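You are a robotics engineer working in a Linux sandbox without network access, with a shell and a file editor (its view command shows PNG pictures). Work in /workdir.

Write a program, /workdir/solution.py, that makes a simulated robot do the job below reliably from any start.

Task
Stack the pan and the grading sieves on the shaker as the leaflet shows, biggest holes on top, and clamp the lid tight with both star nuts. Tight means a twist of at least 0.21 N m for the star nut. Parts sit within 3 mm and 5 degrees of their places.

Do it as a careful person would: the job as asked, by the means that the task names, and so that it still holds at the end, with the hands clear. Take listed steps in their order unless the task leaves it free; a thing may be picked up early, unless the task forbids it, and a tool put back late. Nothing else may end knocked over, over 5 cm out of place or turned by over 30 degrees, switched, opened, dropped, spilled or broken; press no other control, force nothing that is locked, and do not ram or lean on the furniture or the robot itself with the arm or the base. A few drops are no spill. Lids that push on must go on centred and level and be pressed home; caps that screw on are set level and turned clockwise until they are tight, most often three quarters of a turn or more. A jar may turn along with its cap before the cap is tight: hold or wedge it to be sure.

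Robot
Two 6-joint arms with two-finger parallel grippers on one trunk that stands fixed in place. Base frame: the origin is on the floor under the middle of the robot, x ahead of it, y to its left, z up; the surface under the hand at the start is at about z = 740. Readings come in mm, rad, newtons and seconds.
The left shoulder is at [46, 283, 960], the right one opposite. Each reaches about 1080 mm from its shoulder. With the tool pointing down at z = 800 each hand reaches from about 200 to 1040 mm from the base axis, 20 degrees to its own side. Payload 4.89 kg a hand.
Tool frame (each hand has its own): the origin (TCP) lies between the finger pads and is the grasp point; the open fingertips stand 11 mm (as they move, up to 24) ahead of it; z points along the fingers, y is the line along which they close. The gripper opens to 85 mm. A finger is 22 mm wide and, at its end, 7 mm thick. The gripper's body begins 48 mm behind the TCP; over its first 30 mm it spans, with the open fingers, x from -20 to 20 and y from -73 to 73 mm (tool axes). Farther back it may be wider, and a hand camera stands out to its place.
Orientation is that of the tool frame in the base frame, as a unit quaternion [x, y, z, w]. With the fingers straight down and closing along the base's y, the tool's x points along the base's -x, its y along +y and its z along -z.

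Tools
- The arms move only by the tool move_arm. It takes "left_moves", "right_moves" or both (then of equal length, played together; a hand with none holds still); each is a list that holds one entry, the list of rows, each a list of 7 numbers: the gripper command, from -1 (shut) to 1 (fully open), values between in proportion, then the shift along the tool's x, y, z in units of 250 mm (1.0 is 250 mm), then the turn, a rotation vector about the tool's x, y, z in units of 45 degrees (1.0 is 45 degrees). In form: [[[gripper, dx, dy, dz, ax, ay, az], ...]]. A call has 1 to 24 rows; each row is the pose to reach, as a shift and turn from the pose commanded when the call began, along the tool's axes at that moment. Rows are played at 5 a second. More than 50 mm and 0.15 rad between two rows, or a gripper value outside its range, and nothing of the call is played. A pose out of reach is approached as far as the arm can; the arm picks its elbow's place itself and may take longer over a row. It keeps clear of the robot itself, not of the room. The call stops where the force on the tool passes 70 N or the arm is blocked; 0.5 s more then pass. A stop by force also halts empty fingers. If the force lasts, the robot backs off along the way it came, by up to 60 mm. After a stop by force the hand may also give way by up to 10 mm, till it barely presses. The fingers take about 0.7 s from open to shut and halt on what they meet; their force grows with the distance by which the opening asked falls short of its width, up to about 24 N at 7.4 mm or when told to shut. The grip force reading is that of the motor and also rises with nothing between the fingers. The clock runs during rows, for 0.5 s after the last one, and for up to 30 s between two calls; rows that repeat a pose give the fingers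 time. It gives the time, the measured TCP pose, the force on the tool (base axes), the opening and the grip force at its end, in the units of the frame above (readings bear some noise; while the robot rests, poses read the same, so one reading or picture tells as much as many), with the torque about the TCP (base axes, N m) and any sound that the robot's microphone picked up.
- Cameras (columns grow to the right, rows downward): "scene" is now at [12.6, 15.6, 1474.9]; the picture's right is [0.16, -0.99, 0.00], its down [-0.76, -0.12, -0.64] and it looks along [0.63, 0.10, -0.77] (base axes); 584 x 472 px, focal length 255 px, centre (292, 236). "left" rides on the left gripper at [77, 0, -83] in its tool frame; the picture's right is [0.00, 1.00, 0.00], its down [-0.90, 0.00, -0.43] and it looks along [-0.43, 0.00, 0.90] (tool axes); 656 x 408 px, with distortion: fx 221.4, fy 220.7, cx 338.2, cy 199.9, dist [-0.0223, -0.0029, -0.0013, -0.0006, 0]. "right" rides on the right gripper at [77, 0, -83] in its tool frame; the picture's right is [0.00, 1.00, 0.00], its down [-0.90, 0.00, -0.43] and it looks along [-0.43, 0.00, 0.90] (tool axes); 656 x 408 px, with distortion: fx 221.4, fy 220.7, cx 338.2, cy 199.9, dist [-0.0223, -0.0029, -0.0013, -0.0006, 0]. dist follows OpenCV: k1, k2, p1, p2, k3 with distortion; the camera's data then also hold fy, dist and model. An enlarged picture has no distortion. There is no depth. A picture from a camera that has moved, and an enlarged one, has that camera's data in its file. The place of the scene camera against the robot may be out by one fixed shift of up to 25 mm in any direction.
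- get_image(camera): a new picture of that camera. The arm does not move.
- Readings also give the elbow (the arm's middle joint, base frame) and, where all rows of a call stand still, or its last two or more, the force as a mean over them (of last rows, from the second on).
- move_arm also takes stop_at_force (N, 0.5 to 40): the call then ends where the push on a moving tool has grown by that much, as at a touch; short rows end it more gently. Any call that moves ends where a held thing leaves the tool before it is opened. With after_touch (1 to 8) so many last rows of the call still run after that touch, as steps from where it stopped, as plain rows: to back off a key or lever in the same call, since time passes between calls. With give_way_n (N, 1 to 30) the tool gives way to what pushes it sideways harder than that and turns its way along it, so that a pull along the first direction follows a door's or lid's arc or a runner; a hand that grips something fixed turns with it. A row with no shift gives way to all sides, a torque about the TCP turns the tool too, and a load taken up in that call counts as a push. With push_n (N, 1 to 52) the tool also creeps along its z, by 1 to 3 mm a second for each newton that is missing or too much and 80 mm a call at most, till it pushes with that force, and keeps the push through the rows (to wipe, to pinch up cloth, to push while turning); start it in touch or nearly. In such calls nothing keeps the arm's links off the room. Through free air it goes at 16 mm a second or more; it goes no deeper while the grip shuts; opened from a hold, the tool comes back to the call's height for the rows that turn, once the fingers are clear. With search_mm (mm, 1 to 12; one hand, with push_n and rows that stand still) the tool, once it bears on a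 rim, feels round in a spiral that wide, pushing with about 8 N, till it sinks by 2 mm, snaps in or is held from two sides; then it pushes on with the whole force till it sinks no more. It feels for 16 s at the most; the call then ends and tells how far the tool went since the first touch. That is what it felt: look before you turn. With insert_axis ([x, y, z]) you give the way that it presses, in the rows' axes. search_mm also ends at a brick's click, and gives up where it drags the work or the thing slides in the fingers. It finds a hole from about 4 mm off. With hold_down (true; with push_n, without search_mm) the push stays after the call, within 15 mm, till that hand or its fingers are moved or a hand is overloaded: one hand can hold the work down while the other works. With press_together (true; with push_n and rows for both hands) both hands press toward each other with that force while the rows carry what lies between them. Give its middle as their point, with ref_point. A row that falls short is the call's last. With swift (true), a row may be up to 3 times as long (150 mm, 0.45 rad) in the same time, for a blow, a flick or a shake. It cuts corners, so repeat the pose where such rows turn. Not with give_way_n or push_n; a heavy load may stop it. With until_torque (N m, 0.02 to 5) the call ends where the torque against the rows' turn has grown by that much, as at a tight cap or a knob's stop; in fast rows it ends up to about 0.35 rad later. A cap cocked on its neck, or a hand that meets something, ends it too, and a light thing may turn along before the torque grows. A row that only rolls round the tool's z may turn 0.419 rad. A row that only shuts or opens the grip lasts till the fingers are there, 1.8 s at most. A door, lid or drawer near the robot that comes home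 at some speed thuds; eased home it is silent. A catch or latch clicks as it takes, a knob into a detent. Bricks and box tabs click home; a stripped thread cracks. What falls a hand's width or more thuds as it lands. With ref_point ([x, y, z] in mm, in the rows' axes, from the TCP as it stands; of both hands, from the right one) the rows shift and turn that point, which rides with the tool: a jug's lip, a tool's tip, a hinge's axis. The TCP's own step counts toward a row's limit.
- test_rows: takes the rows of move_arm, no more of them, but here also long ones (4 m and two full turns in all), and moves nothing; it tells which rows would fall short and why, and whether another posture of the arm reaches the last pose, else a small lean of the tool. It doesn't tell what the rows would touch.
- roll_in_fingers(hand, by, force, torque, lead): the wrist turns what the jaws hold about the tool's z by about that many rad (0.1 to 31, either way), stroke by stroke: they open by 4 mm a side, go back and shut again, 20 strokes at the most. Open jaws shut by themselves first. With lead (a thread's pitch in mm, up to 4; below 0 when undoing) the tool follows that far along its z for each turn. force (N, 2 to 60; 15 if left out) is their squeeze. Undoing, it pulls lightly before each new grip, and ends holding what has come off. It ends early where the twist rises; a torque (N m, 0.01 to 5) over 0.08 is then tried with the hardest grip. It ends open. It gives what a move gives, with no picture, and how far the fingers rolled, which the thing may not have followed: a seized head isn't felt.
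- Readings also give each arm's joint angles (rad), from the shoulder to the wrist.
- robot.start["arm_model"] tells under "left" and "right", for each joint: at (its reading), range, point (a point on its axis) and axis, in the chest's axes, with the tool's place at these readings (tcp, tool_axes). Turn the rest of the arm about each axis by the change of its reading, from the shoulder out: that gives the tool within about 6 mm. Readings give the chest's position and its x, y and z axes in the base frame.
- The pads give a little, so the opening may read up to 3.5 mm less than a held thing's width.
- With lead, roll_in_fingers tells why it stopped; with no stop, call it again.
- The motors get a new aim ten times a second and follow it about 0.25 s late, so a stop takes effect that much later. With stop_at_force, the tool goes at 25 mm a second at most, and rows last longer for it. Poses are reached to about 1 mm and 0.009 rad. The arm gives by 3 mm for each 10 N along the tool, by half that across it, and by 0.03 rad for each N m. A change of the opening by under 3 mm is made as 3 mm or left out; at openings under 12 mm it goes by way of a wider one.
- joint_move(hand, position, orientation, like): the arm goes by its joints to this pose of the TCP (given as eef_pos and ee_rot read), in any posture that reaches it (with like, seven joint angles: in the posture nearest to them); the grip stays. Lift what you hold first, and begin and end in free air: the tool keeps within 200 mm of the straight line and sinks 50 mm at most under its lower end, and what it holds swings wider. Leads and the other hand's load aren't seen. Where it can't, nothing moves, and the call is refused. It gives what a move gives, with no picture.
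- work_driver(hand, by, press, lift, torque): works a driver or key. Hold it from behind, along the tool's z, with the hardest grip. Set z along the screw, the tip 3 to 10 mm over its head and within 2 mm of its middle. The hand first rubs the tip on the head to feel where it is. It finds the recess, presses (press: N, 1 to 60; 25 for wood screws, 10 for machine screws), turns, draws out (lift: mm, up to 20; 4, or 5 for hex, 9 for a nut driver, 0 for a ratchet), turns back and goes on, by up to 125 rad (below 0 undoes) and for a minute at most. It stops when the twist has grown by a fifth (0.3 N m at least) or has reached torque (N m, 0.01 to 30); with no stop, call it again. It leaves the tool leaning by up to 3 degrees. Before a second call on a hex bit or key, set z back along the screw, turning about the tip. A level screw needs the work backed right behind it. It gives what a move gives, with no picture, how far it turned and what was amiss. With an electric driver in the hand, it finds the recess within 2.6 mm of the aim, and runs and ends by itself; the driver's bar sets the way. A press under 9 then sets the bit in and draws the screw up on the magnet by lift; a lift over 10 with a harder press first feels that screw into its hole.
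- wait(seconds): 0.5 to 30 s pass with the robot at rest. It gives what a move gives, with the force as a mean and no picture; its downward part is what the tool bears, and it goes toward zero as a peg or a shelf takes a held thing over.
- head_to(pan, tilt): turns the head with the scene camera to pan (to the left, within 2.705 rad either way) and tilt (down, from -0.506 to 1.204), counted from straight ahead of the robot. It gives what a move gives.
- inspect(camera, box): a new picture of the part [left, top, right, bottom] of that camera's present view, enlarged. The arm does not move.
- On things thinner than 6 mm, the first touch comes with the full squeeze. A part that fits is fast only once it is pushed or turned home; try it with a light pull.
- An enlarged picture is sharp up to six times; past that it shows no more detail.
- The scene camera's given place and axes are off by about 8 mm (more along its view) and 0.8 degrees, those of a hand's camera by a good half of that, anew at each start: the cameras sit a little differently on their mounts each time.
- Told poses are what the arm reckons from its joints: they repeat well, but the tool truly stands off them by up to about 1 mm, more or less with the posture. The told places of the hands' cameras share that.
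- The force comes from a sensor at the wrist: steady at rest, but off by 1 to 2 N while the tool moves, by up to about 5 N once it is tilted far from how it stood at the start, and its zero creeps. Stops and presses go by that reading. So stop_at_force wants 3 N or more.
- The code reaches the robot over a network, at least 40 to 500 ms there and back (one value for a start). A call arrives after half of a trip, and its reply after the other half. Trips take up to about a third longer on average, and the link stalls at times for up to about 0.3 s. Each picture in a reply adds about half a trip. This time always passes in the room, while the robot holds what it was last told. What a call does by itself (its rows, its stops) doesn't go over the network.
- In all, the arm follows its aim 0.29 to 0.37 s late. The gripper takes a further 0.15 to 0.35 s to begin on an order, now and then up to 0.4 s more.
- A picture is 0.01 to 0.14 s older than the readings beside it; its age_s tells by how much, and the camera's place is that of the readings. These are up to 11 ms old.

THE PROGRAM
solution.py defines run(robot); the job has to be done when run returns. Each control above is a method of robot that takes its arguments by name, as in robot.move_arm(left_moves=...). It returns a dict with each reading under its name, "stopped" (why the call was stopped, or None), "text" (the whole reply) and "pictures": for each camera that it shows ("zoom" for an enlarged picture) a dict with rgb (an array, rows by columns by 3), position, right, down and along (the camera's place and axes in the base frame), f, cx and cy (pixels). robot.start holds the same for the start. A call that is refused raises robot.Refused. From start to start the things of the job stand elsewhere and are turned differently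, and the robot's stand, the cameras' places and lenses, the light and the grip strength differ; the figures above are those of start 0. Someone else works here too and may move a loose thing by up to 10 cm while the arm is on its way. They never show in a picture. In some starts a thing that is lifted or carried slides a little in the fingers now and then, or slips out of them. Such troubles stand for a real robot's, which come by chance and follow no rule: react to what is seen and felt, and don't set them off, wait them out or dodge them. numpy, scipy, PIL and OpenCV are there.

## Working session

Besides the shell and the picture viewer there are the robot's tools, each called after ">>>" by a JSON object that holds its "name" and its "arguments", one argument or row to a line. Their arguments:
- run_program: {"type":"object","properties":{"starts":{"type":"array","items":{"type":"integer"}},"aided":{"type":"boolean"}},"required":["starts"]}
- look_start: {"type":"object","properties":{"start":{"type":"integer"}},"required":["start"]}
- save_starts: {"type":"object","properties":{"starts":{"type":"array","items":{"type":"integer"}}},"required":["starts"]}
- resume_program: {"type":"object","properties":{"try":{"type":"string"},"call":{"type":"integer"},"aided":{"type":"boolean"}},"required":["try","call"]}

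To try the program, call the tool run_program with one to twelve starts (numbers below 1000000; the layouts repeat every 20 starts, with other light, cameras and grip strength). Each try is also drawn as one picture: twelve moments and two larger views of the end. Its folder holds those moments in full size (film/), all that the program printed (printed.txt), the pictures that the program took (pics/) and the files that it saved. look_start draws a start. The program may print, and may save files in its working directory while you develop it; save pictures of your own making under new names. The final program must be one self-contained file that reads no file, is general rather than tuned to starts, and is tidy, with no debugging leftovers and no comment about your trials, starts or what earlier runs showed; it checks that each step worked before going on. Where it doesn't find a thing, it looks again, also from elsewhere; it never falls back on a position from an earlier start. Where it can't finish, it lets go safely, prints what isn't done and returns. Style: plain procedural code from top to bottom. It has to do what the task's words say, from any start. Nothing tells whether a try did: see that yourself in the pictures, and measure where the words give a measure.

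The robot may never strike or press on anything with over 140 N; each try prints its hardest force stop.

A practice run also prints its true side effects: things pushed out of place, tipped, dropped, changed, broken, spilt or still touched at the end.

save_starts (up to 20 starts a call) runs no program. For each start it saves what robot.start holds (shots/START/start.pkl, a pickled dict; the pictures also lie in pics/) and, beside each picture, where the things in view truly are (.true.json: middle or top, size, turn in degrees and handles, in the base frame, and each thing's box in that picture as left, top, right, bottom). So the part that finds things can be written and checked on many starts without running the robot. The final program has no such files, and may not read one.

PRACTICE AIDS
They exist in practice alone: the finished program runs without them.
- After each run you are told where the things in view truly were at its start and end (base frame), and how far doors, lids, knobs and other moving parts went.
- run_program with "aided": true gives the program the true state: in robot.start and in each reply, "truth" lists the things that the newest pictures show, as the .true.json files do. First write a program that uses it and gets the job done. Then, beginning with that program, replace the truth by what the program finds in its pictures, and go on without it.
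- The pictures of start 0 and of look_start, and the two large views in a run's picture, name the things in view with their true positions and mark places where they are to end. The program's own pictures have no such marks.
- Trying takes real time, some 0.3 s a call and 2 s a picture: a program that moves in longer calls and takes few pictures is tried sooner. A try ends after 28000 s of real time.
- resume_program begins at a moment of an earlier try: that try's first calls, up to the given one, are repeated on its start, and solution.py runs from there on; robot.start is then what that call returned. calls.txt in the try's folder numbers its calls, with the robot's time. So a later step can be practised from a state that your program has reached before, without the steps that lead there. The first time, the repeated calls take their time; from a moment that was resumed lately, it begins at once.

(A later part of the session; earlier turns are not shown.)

```bash
cd /workdir && cat src/30_vision.py src/35_spot.py
```

```text
# ---------------------------------------------------------------- pictures

def told_camera(picture):
    axes = np.column_stack([picture["right"], picture["down"], picture["along"]])
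    return pose(picture["position"], Rotation.from_matrix(axes).as_rotvec())


def make_view(picture, camera):
    return {"rgb": np.ascontiguousarray(picture["rgb"], np.uint8), "camera": camera,
            "focal": np.array([picture["f"], picture.get("fy", picture["f"])]),
            "centre": np.array([picture["cx"], picture["cy"]]) - 0.5,
            "dist": picture.get("dist"), "edges": {}}


def project(view, points):
    """Pixels of points in the base frame; far outside the picture for points out of sight."""
    local = (points - view["camera"][:3, 3]) @ view["camera"][:3, :3]
    flat = local[..., :2] / np.maximum(local[..., 2:], 1e-3)
    if view["dist"] is not None:
        k1, k2, p1, p2, k3 = view["dist"]
        x, y = flat[..., 0], flat[..., 1]
        r2 = x * x + y * y
        gain = 1 + r2 * (k1 + r2 * (k2 + r2 * k3))
        bent = np.stack([x * gain + 2 * p1 * x * y + p2 * (r2 + 2 * x * x),
                         y * gain + 2 * p2 * x * y + p1 * (r2 + 2 * y * y)], -1)
        flat = np.where(r2[..., None] < 5, bent, flat)
    return flat * view["focal"] + view["centre"]


def in_picture(view, pixels, border=0):
    size = np.array(view["rgb"].shape[1::-1]) - 1
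    return ((pixels >= border) & (pixels <= size - border)).all(-1)


def sample(image, pixels):
    grid = np.clip(pixels, -9, 9999).astype(np.float32).reshape(-1, pixels.shape[-2], 2)
    values = cv2.remap(image, grid, None, cv2.INTER_LINEAR)
    return values.reshape(pixels.shape[:-1] + image.shape[2:])


def pixels_per_mm(view, point):
    return view["focal"][0] / max((point - view["camera"][:3, 3]) @ view["camera"][:3, 2], 20)


def behind_hand(view, points):
    """Which of the points the fingers or the gripper's body hide from the hand's camera."""
    hidden = np.zeros(points.shape[:-1], bool)
    if "tool" not in view:
        return hidden
    local = (points - view["tool"][:3, 3]) @ view["tool"][:3, :3]
    eye = relative(view["tool"], view["camera"])[:3, 3]
    for x, tips in ((19, -12), (12, 25), (0, 25), (-12, 25)):
        share = (eye[0] - x) / np.maximum(eye[0] - local[..., 0], 1e-6)
        crossing = eye + share[..., None] * (local - eye)
        outward, z = np.abs(crossing[..., 1]) - view["width"] / 2, crossing[..., 2]
        finger = (z < tips) & (outward > -1) & (outward < 9 + 0.55 * (25 - z))
        hidden |= (share < 1) & (finger | (z < -49))
    return hidden


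def edge_field(view, blur):
    """Per pixel: the colour gradient's doubled direction, faded out where it is weak, and its size."""
    if blur not in view["edges"]:
        smooth = cv2.GaussianBlur(np.sqrt(view["rgb"].astype(np.float32) + 8), (0, 0), blur)
        gx, gy = cv2.Sobel(smooth, -1, 1, 0), cv2.Sobel(smooth, -1, 0, 1)
        xx, yy, xy = (gx * gx).sum(2), (gy * gy).sum(2), (gx * gy).sum(2)
        size = np.sqrt(xx + yy) + 1e-6
        fade = 1 / (size * (size + 2.5 * np.median(size)))
        view["edges"][blur] = np.dstack([(xx - yy) * fade, 2 * xy * fade, size])
    return view["edges"][blur]


def edge_match(field, normals):
    """From -1 to 1: how well sampled edges run across the given normals."""
    nx, ny = normals[..., 0], normals[..., 1]
    return field[..., 0] * (nx * nx - ny * ny) + field[..., 1] * 2 * nx * ny


# ---------------------------------------------------------------- outlines and their fit
# An outline is an array N x 2 x 3: points on a part's edges, each with a near neighbour.

def circle(radius, z, count, middle=(0, 0), lobes=0.0):
    angle = np.linspace(0, 2 * np.pi, count, endpoint=False)[:, None] + (0, 0.002)
    radius = radius * (1 + lobes * np.cos(6 * angle))
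    return np.stack([middle[0] + radius * np.cos(angle), middle[1] + radius * np.sin(angle),
                     np.full_like(angle, z)], -1)


def rectangle(half, z, spacing):
    corners = np.array([(x * half[0], y * half[1], z) for x, y in ((1, 1), (-1, 1), (-1, -1), (1, -1))])
    sides = []
    for first, last in zip(corners, np.roll(corners, -1, 0)):
        share = np.linspace(0.07, 0.93, max(12, int(length(last - first) / spacing)))[:, None] + (0, 0.001)
        sides.append(first + share[..., None] * (last - first))
    return np.concatenate(sides)


def outline_of(name, eye):
    """The edges of a thing that show from the point eye, given in the thing's frame."""
    if name == "shaker":
        rings = [circle(radius, SEAT_HEIGHT, 120) for radius in SEAT_RADII]
        for ring, outward in zip(rings, (-1, 1)):
            wall_shows = outward * ((eye[:2] - ring[:, 0, :2]) * ring[:, 0, :2]).sum(1) > 0
            ring[wall_shows, :, 2] = 0
        return np.concatenate(rings)
    if name == "post":
        across = POST_RADIUS * unit(np.array([-eye[1], eye[0], 0]))
        axis = (np.linspace(-22, -4, 14)[:, None] + (0, 0.01))[..., None] * (0, 0, 1)
        return np.concatenate([circle(POST_TIP_RADIUS, 0, 48), axis + across, axis - across])
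    if name == "lid":
        disc = circle(LID_RADIUS, DISC_TOP, 70)
        holes = [circle(HOLE_RADIUS, BAR_TOP, 30, (x, 0)) for x in (POST_Y, -POST_Y)]
        return np.concatenate([rectangle(BAR_HALF, BAR_TOP, 4), disc[np.abs(disc[:, 0, 1]) > 20]] + holes)
    if name in NUTS:
        return np.concatenate([circle(13.85, NUT_HEIGHT, 132, lobes=0.065),
                               circle(4.05, NUT_HEIGHT, 66, lobes=0.07)])
    ledge = circle(RIM_RADII[0], LEDGE, 70)
    at_rim = ledge[:, 0] + (eye - ledge[:, 0]) * (SIEVE_HEIGHT - LEDGE) / max(eye[2] - LEDGE, 1)
    rims = [circle(radius, SIEVE_HEIGHT, 110) for radius in RIM_RADII]
    return np.concatenate(rims + [ledge[length(at_rim[:, :2]) < RIM_RADII[0] - 2]])


def drawn(view, outline, frame):
    """Pixels and unit normals of an outline at a pose, or at each of a stack of poses."""
    pixels = project(view, placed(frame, outline[:, 0]))
    along = unit(project(view, placed(frame, outline[:, 1])) - pixels)
    return pixels, along[..., ::-1] * (1, -1)


def unhidden(view, outline, frame):
    points = placed(frame, outline[:, 0])
    return outline[in_picture(view, project(view, points), 4) & ~behind_hand(view, points)]


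def nearest_edges(view, pixels, normals, reach):
    """The best edge within reach pixels along each normal, and which points have one."""
    steps = np.linspace(-reach, reach, int(8 * reach) + 1)
    field = sample(edge_field(view, 1.2), pixels[:, None] + steps[:, None] * normals[:, None])
    match = edge_match(field, normals[:, None])
    size = ndimage.gaussian_filter1d(field[..., 2], 2, axis=1, mode="nearest")
    peak = (size == ndimage.maximum_filter1d(size, 3, axis=1)) & (match > 0.3)
    peak[:, [0, -1]] = False
    best = (peak * match * np.exp(-(steps / reach) ** 2)).argmax(1)
    return pixels + steps[best, None] * normals, peak.any(1)


def search_outline(view, outline, frames_at, spread, blurs):
    """Evolve a crowd of parameter sets, from blurred edges to sharp ones; gives the best set."""
    rng = np.random.default_rng(0)
    crowd = rng.normal(size=(4000, 6)) * spread * rng.uniform(0.1, 1.3, (4000, 1))
    for blur in np.repeat(blurs, 4):
        pixels, normals = drawn(view, outline, frames_at(crowd))
        score = edge_match(sample(edge_field(view, blur), pixels), normals).mean(1)
        score -= 0.003 * ((crowd / spread) ** 2).sum(1)
        elite = crowd[np.argsort(-score)[:40]]
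        a, b, c = elite[rng.integers(40, size=(3, 500))]
        children = a + (b - c) * rng.uniform(0, 0.8, (500, 1)) + rng.normal(size=(500, 6)) * spread * 0.02
        crowd = np.vstack([elite, children])
    return elite[0]


def fit_thing(view, name, guess, spread, pivot=None):
    """Pose of a thing near a guess, and the share of its outline that lies on edges.

    spread tells how far it may have shifted along and turned about the axes of pivot.
    """
    outline = outline_of(name, relative(guess, view["camera"])[:3, 3])
    pivot = guess if pivot is None else pivot
    spread, rest = np.maximum(spread, 1e-3), relative(pivot, guess)

    def frames_at(x):
        return pivot @ pose(x[..., :3], x[..., 3:]) @ rest

    shown = unhidden(view, outline, guess)
    if len(shown) < 0.3 * len(outline):
        return guess, 0.0
    coarse = min(0.06 * length(outline[:, 0, :2]).max(), 1.2) * pixels_per_mm(view, guess[:3, 3])
    x = search_outline(view, shown, frames_at, spread, np.geomspace(max(coarse, 1.5), 1.5, 4).round(1))
    shown = unhidden(view, outline, frames_at(x))
    if len(shown) < 0.3 * len(outline):
        return guess, 0.0
    for reach in (4, 3, 2.5):
        pixels, normals = drawn(view, shown, frames_at(x))
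        edges, found = nearest_edges(view, pixels, normals, reach)

        def misfit(x):
            gaps = ((project(view, placed(frames_at(x), shown[:, 0])) - edges) * normals).sum(1)
            return np.concatenate([gaps[found], 1.5 * x / spread])

        x = least_squares(misfit, x, x_scale=spread, loss="soft_l1", f_scale=0.6).x
    return frames_at(x), (np.abs(misfit(x)[:-6]) < 1.3).sum() / len(shown)


def line_of_sight(view, frame):
    """A pose at the frame's origin whose z points to the camera."""
    return pose(frame[:3, 3], lean_to(unit(view["camera"][:3, 3] - frame[:3, 3])))


# ---------------------------------------------------------------- spotting things by colour
# A look is a set of rings around a thing's axis: (colour, height, from radius, to radius, weight).
# A weight below zero counts against the colour; "edge" stands for edges that run along the ring.

LOOKS = {
    "shaker": (("dim", 47, 50, 55, 1), ("edge", 47, 46, 59, 1), ("grey", 47, 0, 42, 1),
               ("dim", 47, 0, 42, -2), ("grey", 47, 61, 66, 2), ("dim", 47, 61, 66, -1)),
    "pan": (("edge", 34, 48, 54, 1.5), ("grey", 12, 0, 30, 1), ("black", 12, 0, 45, -3),
            ("black", 28, 48, 52, -1.5), ("coloured", 34, 36, 62, -8), ("wood", 12, 68, 80, 0.5)),
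    "lid": (("grey", 22, 26, 42, 1), ("black", 34, 0, 9, 1), ("black", 22, 30, 60, -3),
            ("edge", 9, 49, 55, 0.5), ("wood", 22, 68, 80, 0.7)),
    "black sieve": (("black", 22, 48, 52, 1.5), ("edge", 34, 48, 54, 0.5), ("wood", 22, 70, 80, 0.7)),
    **dict.fromkeys(NUTS, (("black", 13, 0, 12, 1), ("dim", 13, 10, 15, 2), ("black", 13, 23, 32, -4),
                           ("edge", 13, 13, 19, 1), ("coloured", 13, 0, 30, -2), ("wood", 13, 23, 40, 0.2))),
    **{colour + " sieve": ((colour, 22, 48, 52, 1), (colour, 22, 0, 22, -1), (colour, 22, 72, 80, -1))
       for colour in ("blue", "green", "yellow", "red")}}


def ramp(values, low, high):
    return np.clip((values - low) / (high - low), 0, 1)


def colours_of(view):
    """Maps from 0 to 1 for each colour, judged against the wood of the table in the same picture."""
    if "colours" not in view:
        logs = np.log(cv2.GaussianBlur(view["rgb"].astype(np.float32), (0, 0), 0.6) + 10)
        a, b = logs[..., 0] - logs[..., 1], logs[..., 1] - logs[..., 2]
        woody = (np.abs(a - 0.27) < 0.17) & (np.abs(b - 0.52) < 0.25) & (logs[..., 0] > 4.6)
        wood = np.median(logs[woody], 0) if woody.mean() > 0.05 else np.log(np.float32([185, 145, 90]))
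        a, b = a - wood[0] + wood[1], b - wood[1] + wood[2]
        maps = {"blue": ramp(a, -0.3, -0.5) * ramp(b, -0.55, -0.75),
                "green": ramp(a, -0.35, -0.55) * ramp(b, -0.35, -0.15),
                "yellow": ramp(b - 1.3 * a, 0.2, 0.55) * ramp(a, -0.35, -0.2),
                "red": ramp(a, 0.45, 0.75)}
        maps["coloured"] = np.clip(sum(maps.values()), 0, 1)
        maps["black"] = ramp(logs.max(2) - wood[0], -0.6, -1.1) * (1 - maps["coloured"])
        maps["dim"] = ramp(logs.max(2) - wood[0], 0.0, -0.5)
        rest = 1 - maps["coloured"] - maps["black"]
        maps["grey"] = rest * ramp(a + b, -0.18, -0.36)
        maps["wood"] = rest - maps["grey"]
        view["colours"] = maps
    return view["colours"]


def spot(view, name, middle, reach):
    """Likely places of a thing within reach of middle and level with it: (score, place), best first."""
    steps = np.arange(-reach - 81, reach + 82, 3.0)
    grid = np.stack(np.broadcast_arrays(middle[0] + steps[:, None], middle[1] + steps, middle[2]), -1)
    down, across = np.mgrid[-81:82:3, -81:82:3].astype(np.float32)
    radius, doubled = np.hypot(down, across), 2 * np.arctan2(down, across)
    shown = (in_picture(view, project(view, grid)) & ~behind_hand(view, grid)).astype(np.float32)
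    score = (np.hypot(steps[:, None], steps) < reach).astype(np.float32)
    pixels = {height: project(view, grid + (0, 0, height)) for height in {ring[1] for ring in LOOKS[name]}}
    for colour, height, inner, outer, weight in LOOKS[name]:
        ring = ((radius >= inner) & (radius <= outer)).astype(np.float32)
        ring /= ring.sum()
        if colour == "edge":
            field = edge_field({"rgb": sample(view["rgb"], pixels[height]), "edges": {}}, 0.7)
            share = (cv2.filter2D(field[..., 0] * shown, -1, ring * np.cos(doubled))
                     + cv2.filter2D(field[..., 1] * shown, -1, ring * np.sin(doubled))) / 0.7
        else:
            share = cv2.filter2D(sample(colours_of(view)[colour], pixels[height]) * shown, -1, ring)
        share = np.clip(share / np.maximum(cv2.filter2D(shown, -1, ring), 0.6), 0.05, 1)
        score *= (share if weight > 0 else 1.05 - share) ** abs(weight)
    score = 0.8 * score + 0.2 * cv2.GaussianBlur(score, (0, 0), 2)
    peaks = (score == ndimage.maximum_filter(score, 17 if name in NUTS else 45)) & (score > 0.1)
    order = np.argsort(-score[peaks])[:8]
    return list(zip(score[peaks][order], grid[peaks][order]))
```

```bash
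cd /workdir && cat src/40_room.py src/50_move.py
```

```text
# ---------------------------------------------------------------- the arms and the room around them
# A station is a tool pose as six numbers: its place, its lean about x and y, and its yaw.

DOWN = pose(turn=(0, np.pi, 0))


def shoulder_of(arm):
    return np.multiply(SHOULDER, (1, ARMS[arm], 1))


def posture(arm, tools):
    """The arm's joints for tool poses, its heading, its wrist's roll and the reach that it has to spare."""
    shoulder = shoulder_of(arm)
    wrist = tools[..., :3, 3] - HAND_LENGTH * tools[..., :3, 2]
    out = (wrist - shoulder)[..., :2]
    heading = (np.arctan2(out[..., 1], out[..., 0])
               + ARMS[arm] * np.arcsin(np.minimum(WRIST_OFFSET / length(out), 1)))
    across = np.stack([-np.sin(heading), np.cos(heading), 0 * heading], -1)
    link = unit(np.cross(tools[..., :3, 2], across))
    knuckle = wrist - WRIST_LINK * link
    cuff = knuckle + ARMS[arm] * WRIST_OFFSET * across
    span, along = length(cuff - shoulder)[..., None], unit(cuff - shoulder)
    foot = (UPPER_ARM ** 2 - FOREARM ** 2 + span ** 2) / (2 * span)
    elbow = shoulder + foot * along + np.sqrt(np.maximum(UPPER_ARM ** 2 - foot ** 2, 0)) * np.cross(along, across)
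    roll = np.arctan2((link * tools[..., :3, 1]).sum(-1), -(link * tools[..., :3, 0]).sum(-1))
    spare = np.minimum(UPPER_ARM + FOREARM - 2 - span[..., 0], length(out) - 270)
    return {"joints": (wrist, knuckle, cuff, elbow), "heading": heading, "roll": roll,
            "spare": np.minimum(spare, 200 * (ROLL_LIMIT - np.abs(roll)))}


def station_of(arm, tools):
    upright, heading = tools @ DOWN, posture(arm, tools)["heading"]
    yaw = heading + wrapped(yaw_of(upright) - heading)
    return np.concatenate([tools[..., :3, 3], lean_to(upright[..., :3, 2])[..., :2], yaw[..., None]], -1)


def tools_at(stations):
    return spun(pose(stations[..., :3], stations[..., 3:] * (1, 1, 0)), stations[..., 5]) @ DOWN


def rows_between(first, last):
    return np.maximum(length((last - first)[..., :3]) / ROW_SHIFT, length((last - first)[..., 3:]) / ROW_TURN)


def tool_of(job, arm):
    now = job["now"]
    return pose(now[arm + "_eef_pos"], Rotation.from_quat(now[arm + "_ee_rot"]).as_rotvec())


def parking(arm):
    return tools_at(np.array([390, 480 * ARMS[arm], 1060, 0, 0, 0.0]))


def post_tip(shaker, post):
    return shaker @ pose((0, POSTS[post] * POST_Y, POST_HEIGHT))


def arm_balls(arm, tools, width, held=None):
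    """Middles and radii of balls that cover the arm, the hand and what it holds."""
    fingers = [(0, side * (width / 2 + out), z, radius) for side in (1, -1)
               for out, z, radius in ((2, 13, 12), (8, -12, 17), (12, -42, 24))]
    hand = np.array(fingers + [(0, 0, z, 43) for z in (-85, -115, -145, -175, -205)]
                    + [(77, 0, -88, 24), (60, 0, -125, 26)])
    wrist, knuckle, cuff, elbow = posture(arm, tools)["joints"]
    links = [wrist + share * (knuckle - wrist) for share in (0, 0.4, 0.8, 1.2)]
    links += [knuckle + share * (cuff - knuckle) for share in (0.3, 0.6, 0.9, 1.2)]
    links += [cuff + share * (elbow - cuff) for share in np.linspace(0.1, 1, 9)]
    middles = [placed(tools, hand[:, :3]), np.stack(links, -2)]
    radii = [hand[:, 3], np.full(len(links), 45)]
    if held:
        for half_x, half_y, rounding, _ in PARTS[held["name"]]["blocks"]:
            edge = rectangle((half_x, half_y), DISC_TOP, 20)[::2] if half_x else circle(rounding, 0, 16)
            middles.append(placed(tools @ held["pose"], edge[:, 0]))
            radii.append(np.zeros(len(edge)))
    return np.concatenate(middles, -2), np.concatenate(radii)


def stack_top(job):
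    """Height over the deck of the rim that the next part goes on."""
    return SEAT_HEIGHT + STACK_STEP * sum(name in job["done"] for name in STACK[:-1])


def obstacles(job):
    """Blocks by name, with the frame they stand in.

    The leaflet and the tins stand at the back: a slope shuts that off, as far as the part to fetch allows.
    """
    shaker = job["shaker"]
    foot, head = np.maximum(shaker[0, 3] + (185, 275), job["fetching at"] + 75)
    back = pose((foot, 0, shaker[2, 3] - DECK_HEIGHT), (0, np.arctan2(head - foot, 270), 0))
    found = {"table": (shaker, [(2000, 2000, 0, -DECK_HEIGHT)]),
             "back": (back @ pose((1000, 0, 0)), [(1000, 2000, 0, 3000)]),
             "deck": (shaker, [(*DECK_HALF, 0, 0), (58, 116, 0, 8 - DECK_HEIGHT)]),
             "stack": (shaker, [(0, 0, SEAT_RADII[1], stack_top(job))])}
    found.update({post: (post_tip(shaker, post), [(0, 0, POST_RADIUS, 0)]) for post in POSTS})
    found.update({name: (frame, PARTS[name]["blocks"]) for name, frame in job["things"].items()})
    return found


def block_gaps(job, points, without=None, floor=0):
    """Distance of points from the nearest obstacle that stands higher than floor."""
    gaps = np.full(points.shape[:-1], np.inf)
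    for name, (frame, blocks) in obstacles(job).items():
        blocks = [block for block in blocks if name != without and frame[2, 3] + block[3] > floor]
        if blocks:
            x, y, z = np.moveaxis((points - frame[:3, 3]) @ frame[:3, :3], -1, 0)
            for half_x, half_y, rounding, top in blocks:
                beside = corner_gap(np.abs(x) - half_x, np.abs(y) - half_y) - rounding
                gaps = np.minimum(gaps, corner_gap(beside, z - top))
    return gaps


def corner_gap(a, b):
    return np.hypot(np.maximum(a, 0), np.maximum(b, 0)) + np.minimum(np.maximum(a, b), 0)


def clearance(job, arm, tools, width, held=None, without=None, floor=0):
    """For each tool pose the arm's distance from anything else; far below zero where it cannot reach."""
    middles, radii = arm_balls(arm, tools, width, held)
    others, their_radii = arm_balls(OTHER[arm], parking(OTHER[arm]), 85)
    squares = (middles ** 2).sum(-1)[..., None] + (others ** 2).sum(-1) - 2 * middles @ others.T
    apart = (np.sqrt(np.abs(squares)) - their_radii).min(-1) - MARGIN
    gaps = (np.minimum(block_gaps(job, middles, without, floor), apart) - radii).min(-1)
    return np.where(posture(arm, tools)["spare"] >= 0, gaps, -999)


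def route(job, arm, goal, width):
    """Stations of a short clear way from where the tool is to a goal pose, or None."""
    held, rng = job[arm]["held"], np.random.default_rng(0)
    ends = station_of(arm, np.stack([tool_of(job, arm), goal]))
    end_gaps = clearance(job, arm, tools_at(ends), width, held)
    if end_gaps[1] < 0:
        return None

    def clear(stations):
        eased = np.maximum(end_gaps, -30) - 3 + 2 * rows_between(stations[:, None], ends)
        return clearance(job, arm, tools_at(stations), width, held) >= np.minimum(eased.min(1), MARGIN)

    between = ends[0] + np.linspace(0, 1, 4)[:, None] * (ends[1] - ends[0])
    detours = np.array([(-back, 0, up, 0, 0, 0) for back in (0, 70, 160, 280) for up in (0, 30, 110, 200)])
    scattered = ends[0] + rng.uniform(0, 1, (160, 1)) * (ends[1] - ends[0])
    scattered += rng.normal(size=(160, 6)) * (130, 150, 0, 0.1, 0.1, 0.6) + (-60, 0, 0, 0, 0, 0)
    scattered[:, 2] += rng.exponential(60, 160)
    nodes = np.vstack([(between[:, None] + detours[1:]).reshape(-1, 6), scattered])
    nodes = np.vstack([ends, nodes[clear(nodes)]])
    costs = rows_between(nodes[:, None], nodes) + 0.004 * length(nodes[:, None, :3] - nodes[:, :3]) + 2
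    checked = np.zeros(costs.shape, bool)
    for _ in range(1500):
        totals, before = dijkstra(costs, indices=1, return_predecessors=True)
        if np.isinf(totals[0]):
            break
        way = [0]
        while way[-1] != 1:
            way.append(before[way[-1]])
        for a, b in zip(way, way[1:]):
            count = int(5 * rows_between(nodes[a], nodes[b])) + 3
            if not checked[a, b] and not clear(np.linspace(nodes[a], nodes[b], count)[1:-1]).all():
                costs[a, b] = costs[b, a] = np.inf
            checked[a, b] = checked[b, a] = True
        if np.isfinite(costs[way[:-1], way[1:]]).all():
            return nodes[way]
    return None


# ---------------------------------------------------------------- moving

def send(job, arm, steps, widths, **options):
    """One call with steps from the commanded pose; tells whether it ran to its end."""
    turns = Rotation.from_matrix(steps[:, :3, :3]).as_rotvec()
    grips = np.broadcast_to(widths, len(steps)) / 42.5 - 1
    return send_rows(job, arm, np.column_stack([grips, steps[:, :3, 3] / 250, turns / (45 * DEG)]), **options)


def send_rows(job, arm, rows, **options):
    job["now"] = job["robot"].move_arm(**{arm + "_moves": [rows.tolist()]}, **options)
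    job[arm].update(width=(rows[-1, 0] + 1) * 42.5, parked=False)
    return not job["now"]["stopped"]


def follow(job, arm, stations, width=None, step=ROW_SHIFT, **options):
    """Go through stations in straight lines, resting at each; tells whether nothing stopped the arm."""
    width = job[arm]["width"] if width is None else width
    rows = []
    for first, last in zip(stations, stations[1:]):
        count = int(max(rows_between(first, last), length((last - first)[:3]) / step)) + 1
        rows += [*np.linspace(first, last, count + 1)[1:], last]
    for batch in np.array_split(np.array(rows + rows[-1:]), len(rows) // 24 + 1):
        if not send(job, arm, relative(tool_of(job, arm), tools_at(batch)), width, **options):
            return False
    return True


def straight(job, arm, goal, **options):
    return follow(job, arm, station_of(arm, np.stack([tool_of(job, arm), goal])), **options)


def set_fingers(job, arm, width):
    send(job, arm, pose(np.zeros((3, 3))), width)


def go_round(job, arm, goal, width=None):
    """Bring the tool to a pose by a clear way; tells whether it arrived."""
    stations = route(job, arm, goal, job["now"][arm + "_width"] if width is None else width)
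    if stations is None or not follow(job, arm, stations, width):
        return False
    return length(relative(tool_of(job, arm), goal)[:3, 3]) < 8


def park(job, arm):
    if not job[arm]["parked"]:
        if not (go_round(job, arm, parking(arm)) or go_round(job, arm, parking(arm))):
            raise RuntimeError(f"the {arm} arm cannot get out of the way")
        job[arm]["parked"] = True


def travel(job, arm, goal, width=None):
    """The arms work one at a time: the other one is parked first."""
    park(job, OTHER[arm])
    return go_round(job, arm, goal, width)
```

```bash
cd /workdir && cat src/60_look.py
```

```text
# ---------------------------------------------------------------- looking

def take_picture(job, camera, lens, points=None, border=0):
    """A camera's whole picture, or its part around some points enlarged, with a border in mm."""
    if points is not None:
        pixels, size = project(lens, points), np.array(lens["rgb"].shape[1::-1])
        pad = border * pixels_per_mm(lens, points.mean(0))
        low, high = np.clip(pixels.min(0) - pad, 0, size), np.clip(pixels.max(0) + pad, 0, size)
        if (high - low).min() > 20:
            return job["robot"].inspect(camera=camera, box=[*low.tolist(), *high.tolist()])["pictures"]["zoom"]
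    return job["robot"].get_image(camera=camera)["pictures"][camera]


def scene_view(job, points=None, border=0):
    picture = take_picture(job, "scene", job["scene"], points, border)
    return make_view(picture, pose(job["scene shift"]) @ told_camera(picture))


def hand_view(job, arm, points=None, border=0):
    hand = job[arm]
    lens = dict(hand["lens"], camera=tool_of(job, arm) @ hand["mount"] @ hand["correction"])
    picture = take_picture(job, arm, lens, points, border)
    told = pose(-hand["bias"]) @ told_camera(picture)
    return dict(make_view(picture, told @ hand["correction"]), told=told,
                tool=told @ np.linalg.inv(hand["mount"]), width=job["now"][arm + "_width"])


def close_up(job, arm, name, frame, border=12):
    """An enlarged view of a thing that lies at about this pose."""
    return hand_view(job, arm, placed(frame, outline_of(name, np.array([1.0, 0, 200]))[:, 0]), border)


def go_to_see(job, arm, target, distance, lean, yaw):
    """Point a hand's camera at a target, leaning in from the arm's side, and more so if need be."""
    out = unit((target - shoulder_of(arm)) * (1, 1, 0))
    eye = job[arm]["mount"][:3, 3]
    for more in range(0, 40, 6):
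        turn = np.cross(out, (0, 0, 1)) * (lean + more) * DEG
        tool = (spun(pose(target, turn), np.arctan2(out[1], out[0]) + yaw * DEG) @ DOWN
                @ pose(-eye - distance * np.array([-0.2, 0, 0.98])))
        if clearance(job, arm, tool, 30) > 1.5 * MARGIN and posture(arm, tool)["spare"] > 10:
            return travel(job, arm, tool, 30)
    return False


# ---------------------------------------------------------------- the shaker and the cameras' mounts
# Views of the seat ring: distance, lean and yaw in degrees, and whether to picture the table too.

RING_VIEWS = ((400, 20, 0, False), (220, 45, -30, False), (260, 30, -100, False),
              (350, -5, -30, True), (260, 30, 70, False), (360, 0, 150, True))


def find_shaker(job):
    """Rough place of the shaker from the head's camera, which is turned about if it does not show."""
    pan, tilt = job["now"]["head pan, tilt"]
    for turn in (0, 0.5, -0.5):
        if turn:
            job["now"] = job["robot"].head_to(pan=pan + turn, tilt=tilt)
            job["scene"] = scene_view(job)
        spots = spot(job["scene"], "shaker", (700, 0, TABLE_Z), 600)
        if spots and spots[0][0] > 0.15:
            job["shaker"] = pose(spots[0][1] + (0, 0, DECK_HEIGHT))
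            return
    raise RuntimeError("the shaker is not in sight")


def ring_edges(job, view):
    """Points on the seat ring with their edges and normals in a view, or None if it does not show."""
    spots = spot(view, "shaker", job["shaker"][:3, 3] - (0, 0, DECK_HEIGHT), 66)
    if not spots:
        return None
    guess = pose(spots[0][1] + (0, 0, DECK_HEIGHT))
    ring, quality = fit_thing(view, "shaker", guess, (2, 2, 10, 0.015, 0.015, 0.01), line_of_sight(view, guess))
    if quality < 0.55:
        return None
    shown = unhidden(view, outline_of("shaker", relative(ring, view["camera"])[:3, 3]), ring)
    pixels, normals = drawn(view, shown, ring)
    edges, found = nearest_edges(view, pixels, normals, 2.5)
    return {"view": view, "ring": ring, "points": shown[found, 0], "edges": edges[found], "normals": normals[found]}


def deck_yaw(views, middle):
    """The turn at which the deck's four sides lie best on edges of the views."""
    sides = np.stack([rectangle(np.add(DECK_HALF, more), -1, 100) for more in np.arange(-3, 3.1, 0.25)])
    best = 0.0
    for reach, count, blur in ((90 * DEG, 121, 3.0), (2 * DEG, 81, 1.5)):
        yaws, score = best + np.linspace(-reach, reach, count), 0
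        for view in views:
            pixels, normals = drawn(view, sides.reshape(-1, 2, 3), spun(pose(middle), yaws))
            field = sample(edge_field(view, blur), pixels)
            match = edge_match(field, normals) * np.sqrt(field[..., 2])
            score += match.reshape(count, len(sides), 4, -1).mean(3).max(1).sum(1)
        best = yaws[score.argmax()]
    return best


def calibrate(job, arm):
    """Find how the hand's camera sits and where the shaker stands, from views of the seat ring."""
    hand, sights, overviews = job[arm], [], []
    for distance, lean, yaw, overview in RING_VIEWS:
        if go_to_see(job, arm, job["shaker"][:3, 3], distance, lean, ARMS[arm] * yaw):
            sight = ring_edges(job, close_up(job, arm, "shaker", job["shaker"], 35 if sights else 60))
            if sight:
                sights.append(dict(sight, tool=tool_of(job, arm)))
                job["shaker"][:2, 3] = sight["ring"][:2, 3]
            if overview:
                overviews.append(hand_view(job, arm))
    if len(sights) < 3:
        raise RuntimeError(f"the {arm} hand cannot see the shaker's seat")

    tools, told = np.stack([s["tool"] for s in sights]), np.stack([s["view"]["told"] for s in sights])

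    def told_misfit(x):
        gaps = placed(tools, [x[:3]])[:, 0] + x[3:] - told[:, :3, 3]
        return np.concatenate([gaps.ravel(), 0.15 * x[3:]])

    eye, hand["bias"] = least_squares(told_misfit, np.zeros(6)).x.reshape(2, 3)
    hand["mount"] = pose(eye, Rotation.from_matrix(relative(tools, told)[:, :3, :3]).mean().as_rotvec())

    def ring_misfit(x):
        gaps = [x[:3] * 0.1, x[3:6] * 60]
        for sight in sights:
            view = sight["view"]
            view["camera"] = pose(-hand["bias"]) @ view["told"] @ pose(x[:3], x[3:6])
            across = ((project(view, sight["points"] + x[6:]) - sight["edges"]) * sight["normals"]).sum(1)
            gaps.append(across / pixels_per_mm(view, x[6:]))
        return np.concatenate(gaps)

    x = least_squares(ring_misfit, np.concatenate([np.zeros(6), job["shaker"][:3, 3]]),
                      x_scale=np.repeat((1, 0.003, 1), 3), loss="soft_l1", f_scale=0.5).x
    hand["correction"] = pose(x[:3], x[3:6])
    hand["shaker"] = spun(pose(x[6:]), deck_yaw([sight["view"] for sight in sights], x[6:]))
    job["shaker"] = hand["shaker"].copy()
    for view in overviews:
        view["camera"] = pose(-hand["bias"]) @ view["told"] @ hand["correction"]
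    return overviews


# ---------------------------------------------------------------- finding the parts

def table_under(job, place):
    return np.array([place[0], place[1], job["shaker"][2, 3] - DECK_HEIGHT])


def assign(job, sightings, least):
    """Give each thing the best of its sightings (score, name, place) that is free; gives their names."""
    things = job["things"]
    open_names = {name for _, name, _ in sightings}
    taken = {name: frame[:3, 3] for name, frame in things.items()
             if name not in open_names and name not in job["done"]}
    seen = []
    for score, name, place in sorted(sightings, key=lambda sighting: -sighting[0] - (sighting[1] not in NUTS)):
        crowded = any(length((place - at)[:2]) < (28 if other in NUTS else 55) for other, at in taken.items())
        mistaken = any(length((place - at)[:2]) < 25 for kind, at in job["mistakes"] if kind is LOOKS[name])
        if score > least and name not in seen and not crowded and not mistaken:
            frame = things.get(name, pose())
            things[name] = spun(pose(place), yaw_of(frame))
            taken[name] = place
            seen.append(name)
    return seen


def sightings_in(job, views, names, middle, reach):
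    return [(score * (1.2 if "tool" in view else 1), name, place) for view in views for name in names
            for score, place in spot(view, name, middle, reach)
            if name in NUTS or np.abs(relative(job["shaker"], pose(place))[:2, 3]).max() > 80]


def scene_views(job):
    """Enlarged views of the table to the left and to the right of the shaker, with both arms parked."""
    for arm in ARMS:
        park(job, arm)
    middle = table_under(job, job["shaker"][:3, 3])
    return [scene_view(job, middle[None] + (-80, side * 250, 0), 330) for side in (1, -1)]


def survey(job):
    """Locate the shaker with both hands and note where the parts lie."""
    find_shaker(job)
    rough = job["shaker"][:3, 3].copy()
    scenes = scene_views(job)
    overviews = calibrate(job, "left") + calibrate(job, "right")
    job["scene shift"] = (job["shaker"][:3, 3] - rough) * (1, 1, 0)
    for view in scenes + [job["scene"]]:
        view["camera"] = pose(job["scene shift"]) @ view["camera"]
    middle = table_under(job, job["shaker"][:3, 3] - (40, 0, 0))
    assign(job, sightings_in(job, scenes, PARTS, middle, 540) + sightings_in(job, overviews, PARTS, middle, 330), 0.3)
    job["first places"] = np.array([frame[:3, 3] for frame in job["things"].values()] + [middle])


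def search(job, name):
    """Look for a missing thing with the head, then with each hand from over the table."""
    job["things"].pop(name, None)
    middle = table_under(job, job["shaker"][:3, 3])
    sightings = sightings_in(job, scene_views(job), [name], middle, 600)
    for ahead, aside in ((60, 120), (0, 330), (-220, 150)):
        for arm, side in ARMS.items():
            if assign(job, sightings, 0.42):
                return
            target = middle + (ahead, side * aside, 0)
            if go_to_see(job, arm, target, 400, 0, side * 140):
                sightings += sightings_in(job, [hand_view(job, arm)], [name], target, 360)
    if not assign(job, sightings, 0.15):
        raise RuntimeError(f"the {name} cannot be found")


def fit_lying(view, name, guess):
    """Pose of a thing that was spotted at guess: level if that fits, else at any height and lean."""
    if name == "lid":
        turned = spun(guess, np.arange(0, 180, 2) * DEG)
        pixels, normals = drawn(view, rectangle(BAR_HALF, BAR_TOP, 4), turned)
        guess = turned[edge_match(sample(edge_field(view, 5), pixels), normals).mean(1).argmax()]
    spin = 0.3 if name in NUTS else 0.06
    level = fit_thing(view, name, guess, (3, 3, 0.7, 0.005, 0.005, spin))
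    if level[1] > 0.7:
        return level
    free = fit_thing(view, name, guess, (6, 6, 20, 0.25, 0.25, spin), line_of_sight(view, raised(guess, 20)))
    return free if free[1] > level[1] + 0.12 else level


def locate(job, arm, name):
    """Look closely for a thing and its neighbours around its last place; tells whether it is there."""
    things = job["things"]
    last = things[name][:3, 3]
    view, sightings = hand_view(job, arm), []
    for other, frame in things.items():
        at = frame[:3, 3]
        if other not in job["done"] and length(at - last) < 220:
            sightings += [(score - length(place - at) / 1500, other, place)
                          for score, place in spot(view, other, at, 135) if length(place - last) < 180]
    if name not in assign(job, [s for s in sightings if s[0] > 0.4 or s[1] == name], 0.15):
        return False
    frame, quality = fit_lying(close_up(job, arm, name, things[name], 45 if name == "lid" else 15), name, things[name])
    if quality > 0.45:
        things[name] = frame
    return quality > 0.45 or length(things[name][:3, 3] - last) > 30
```

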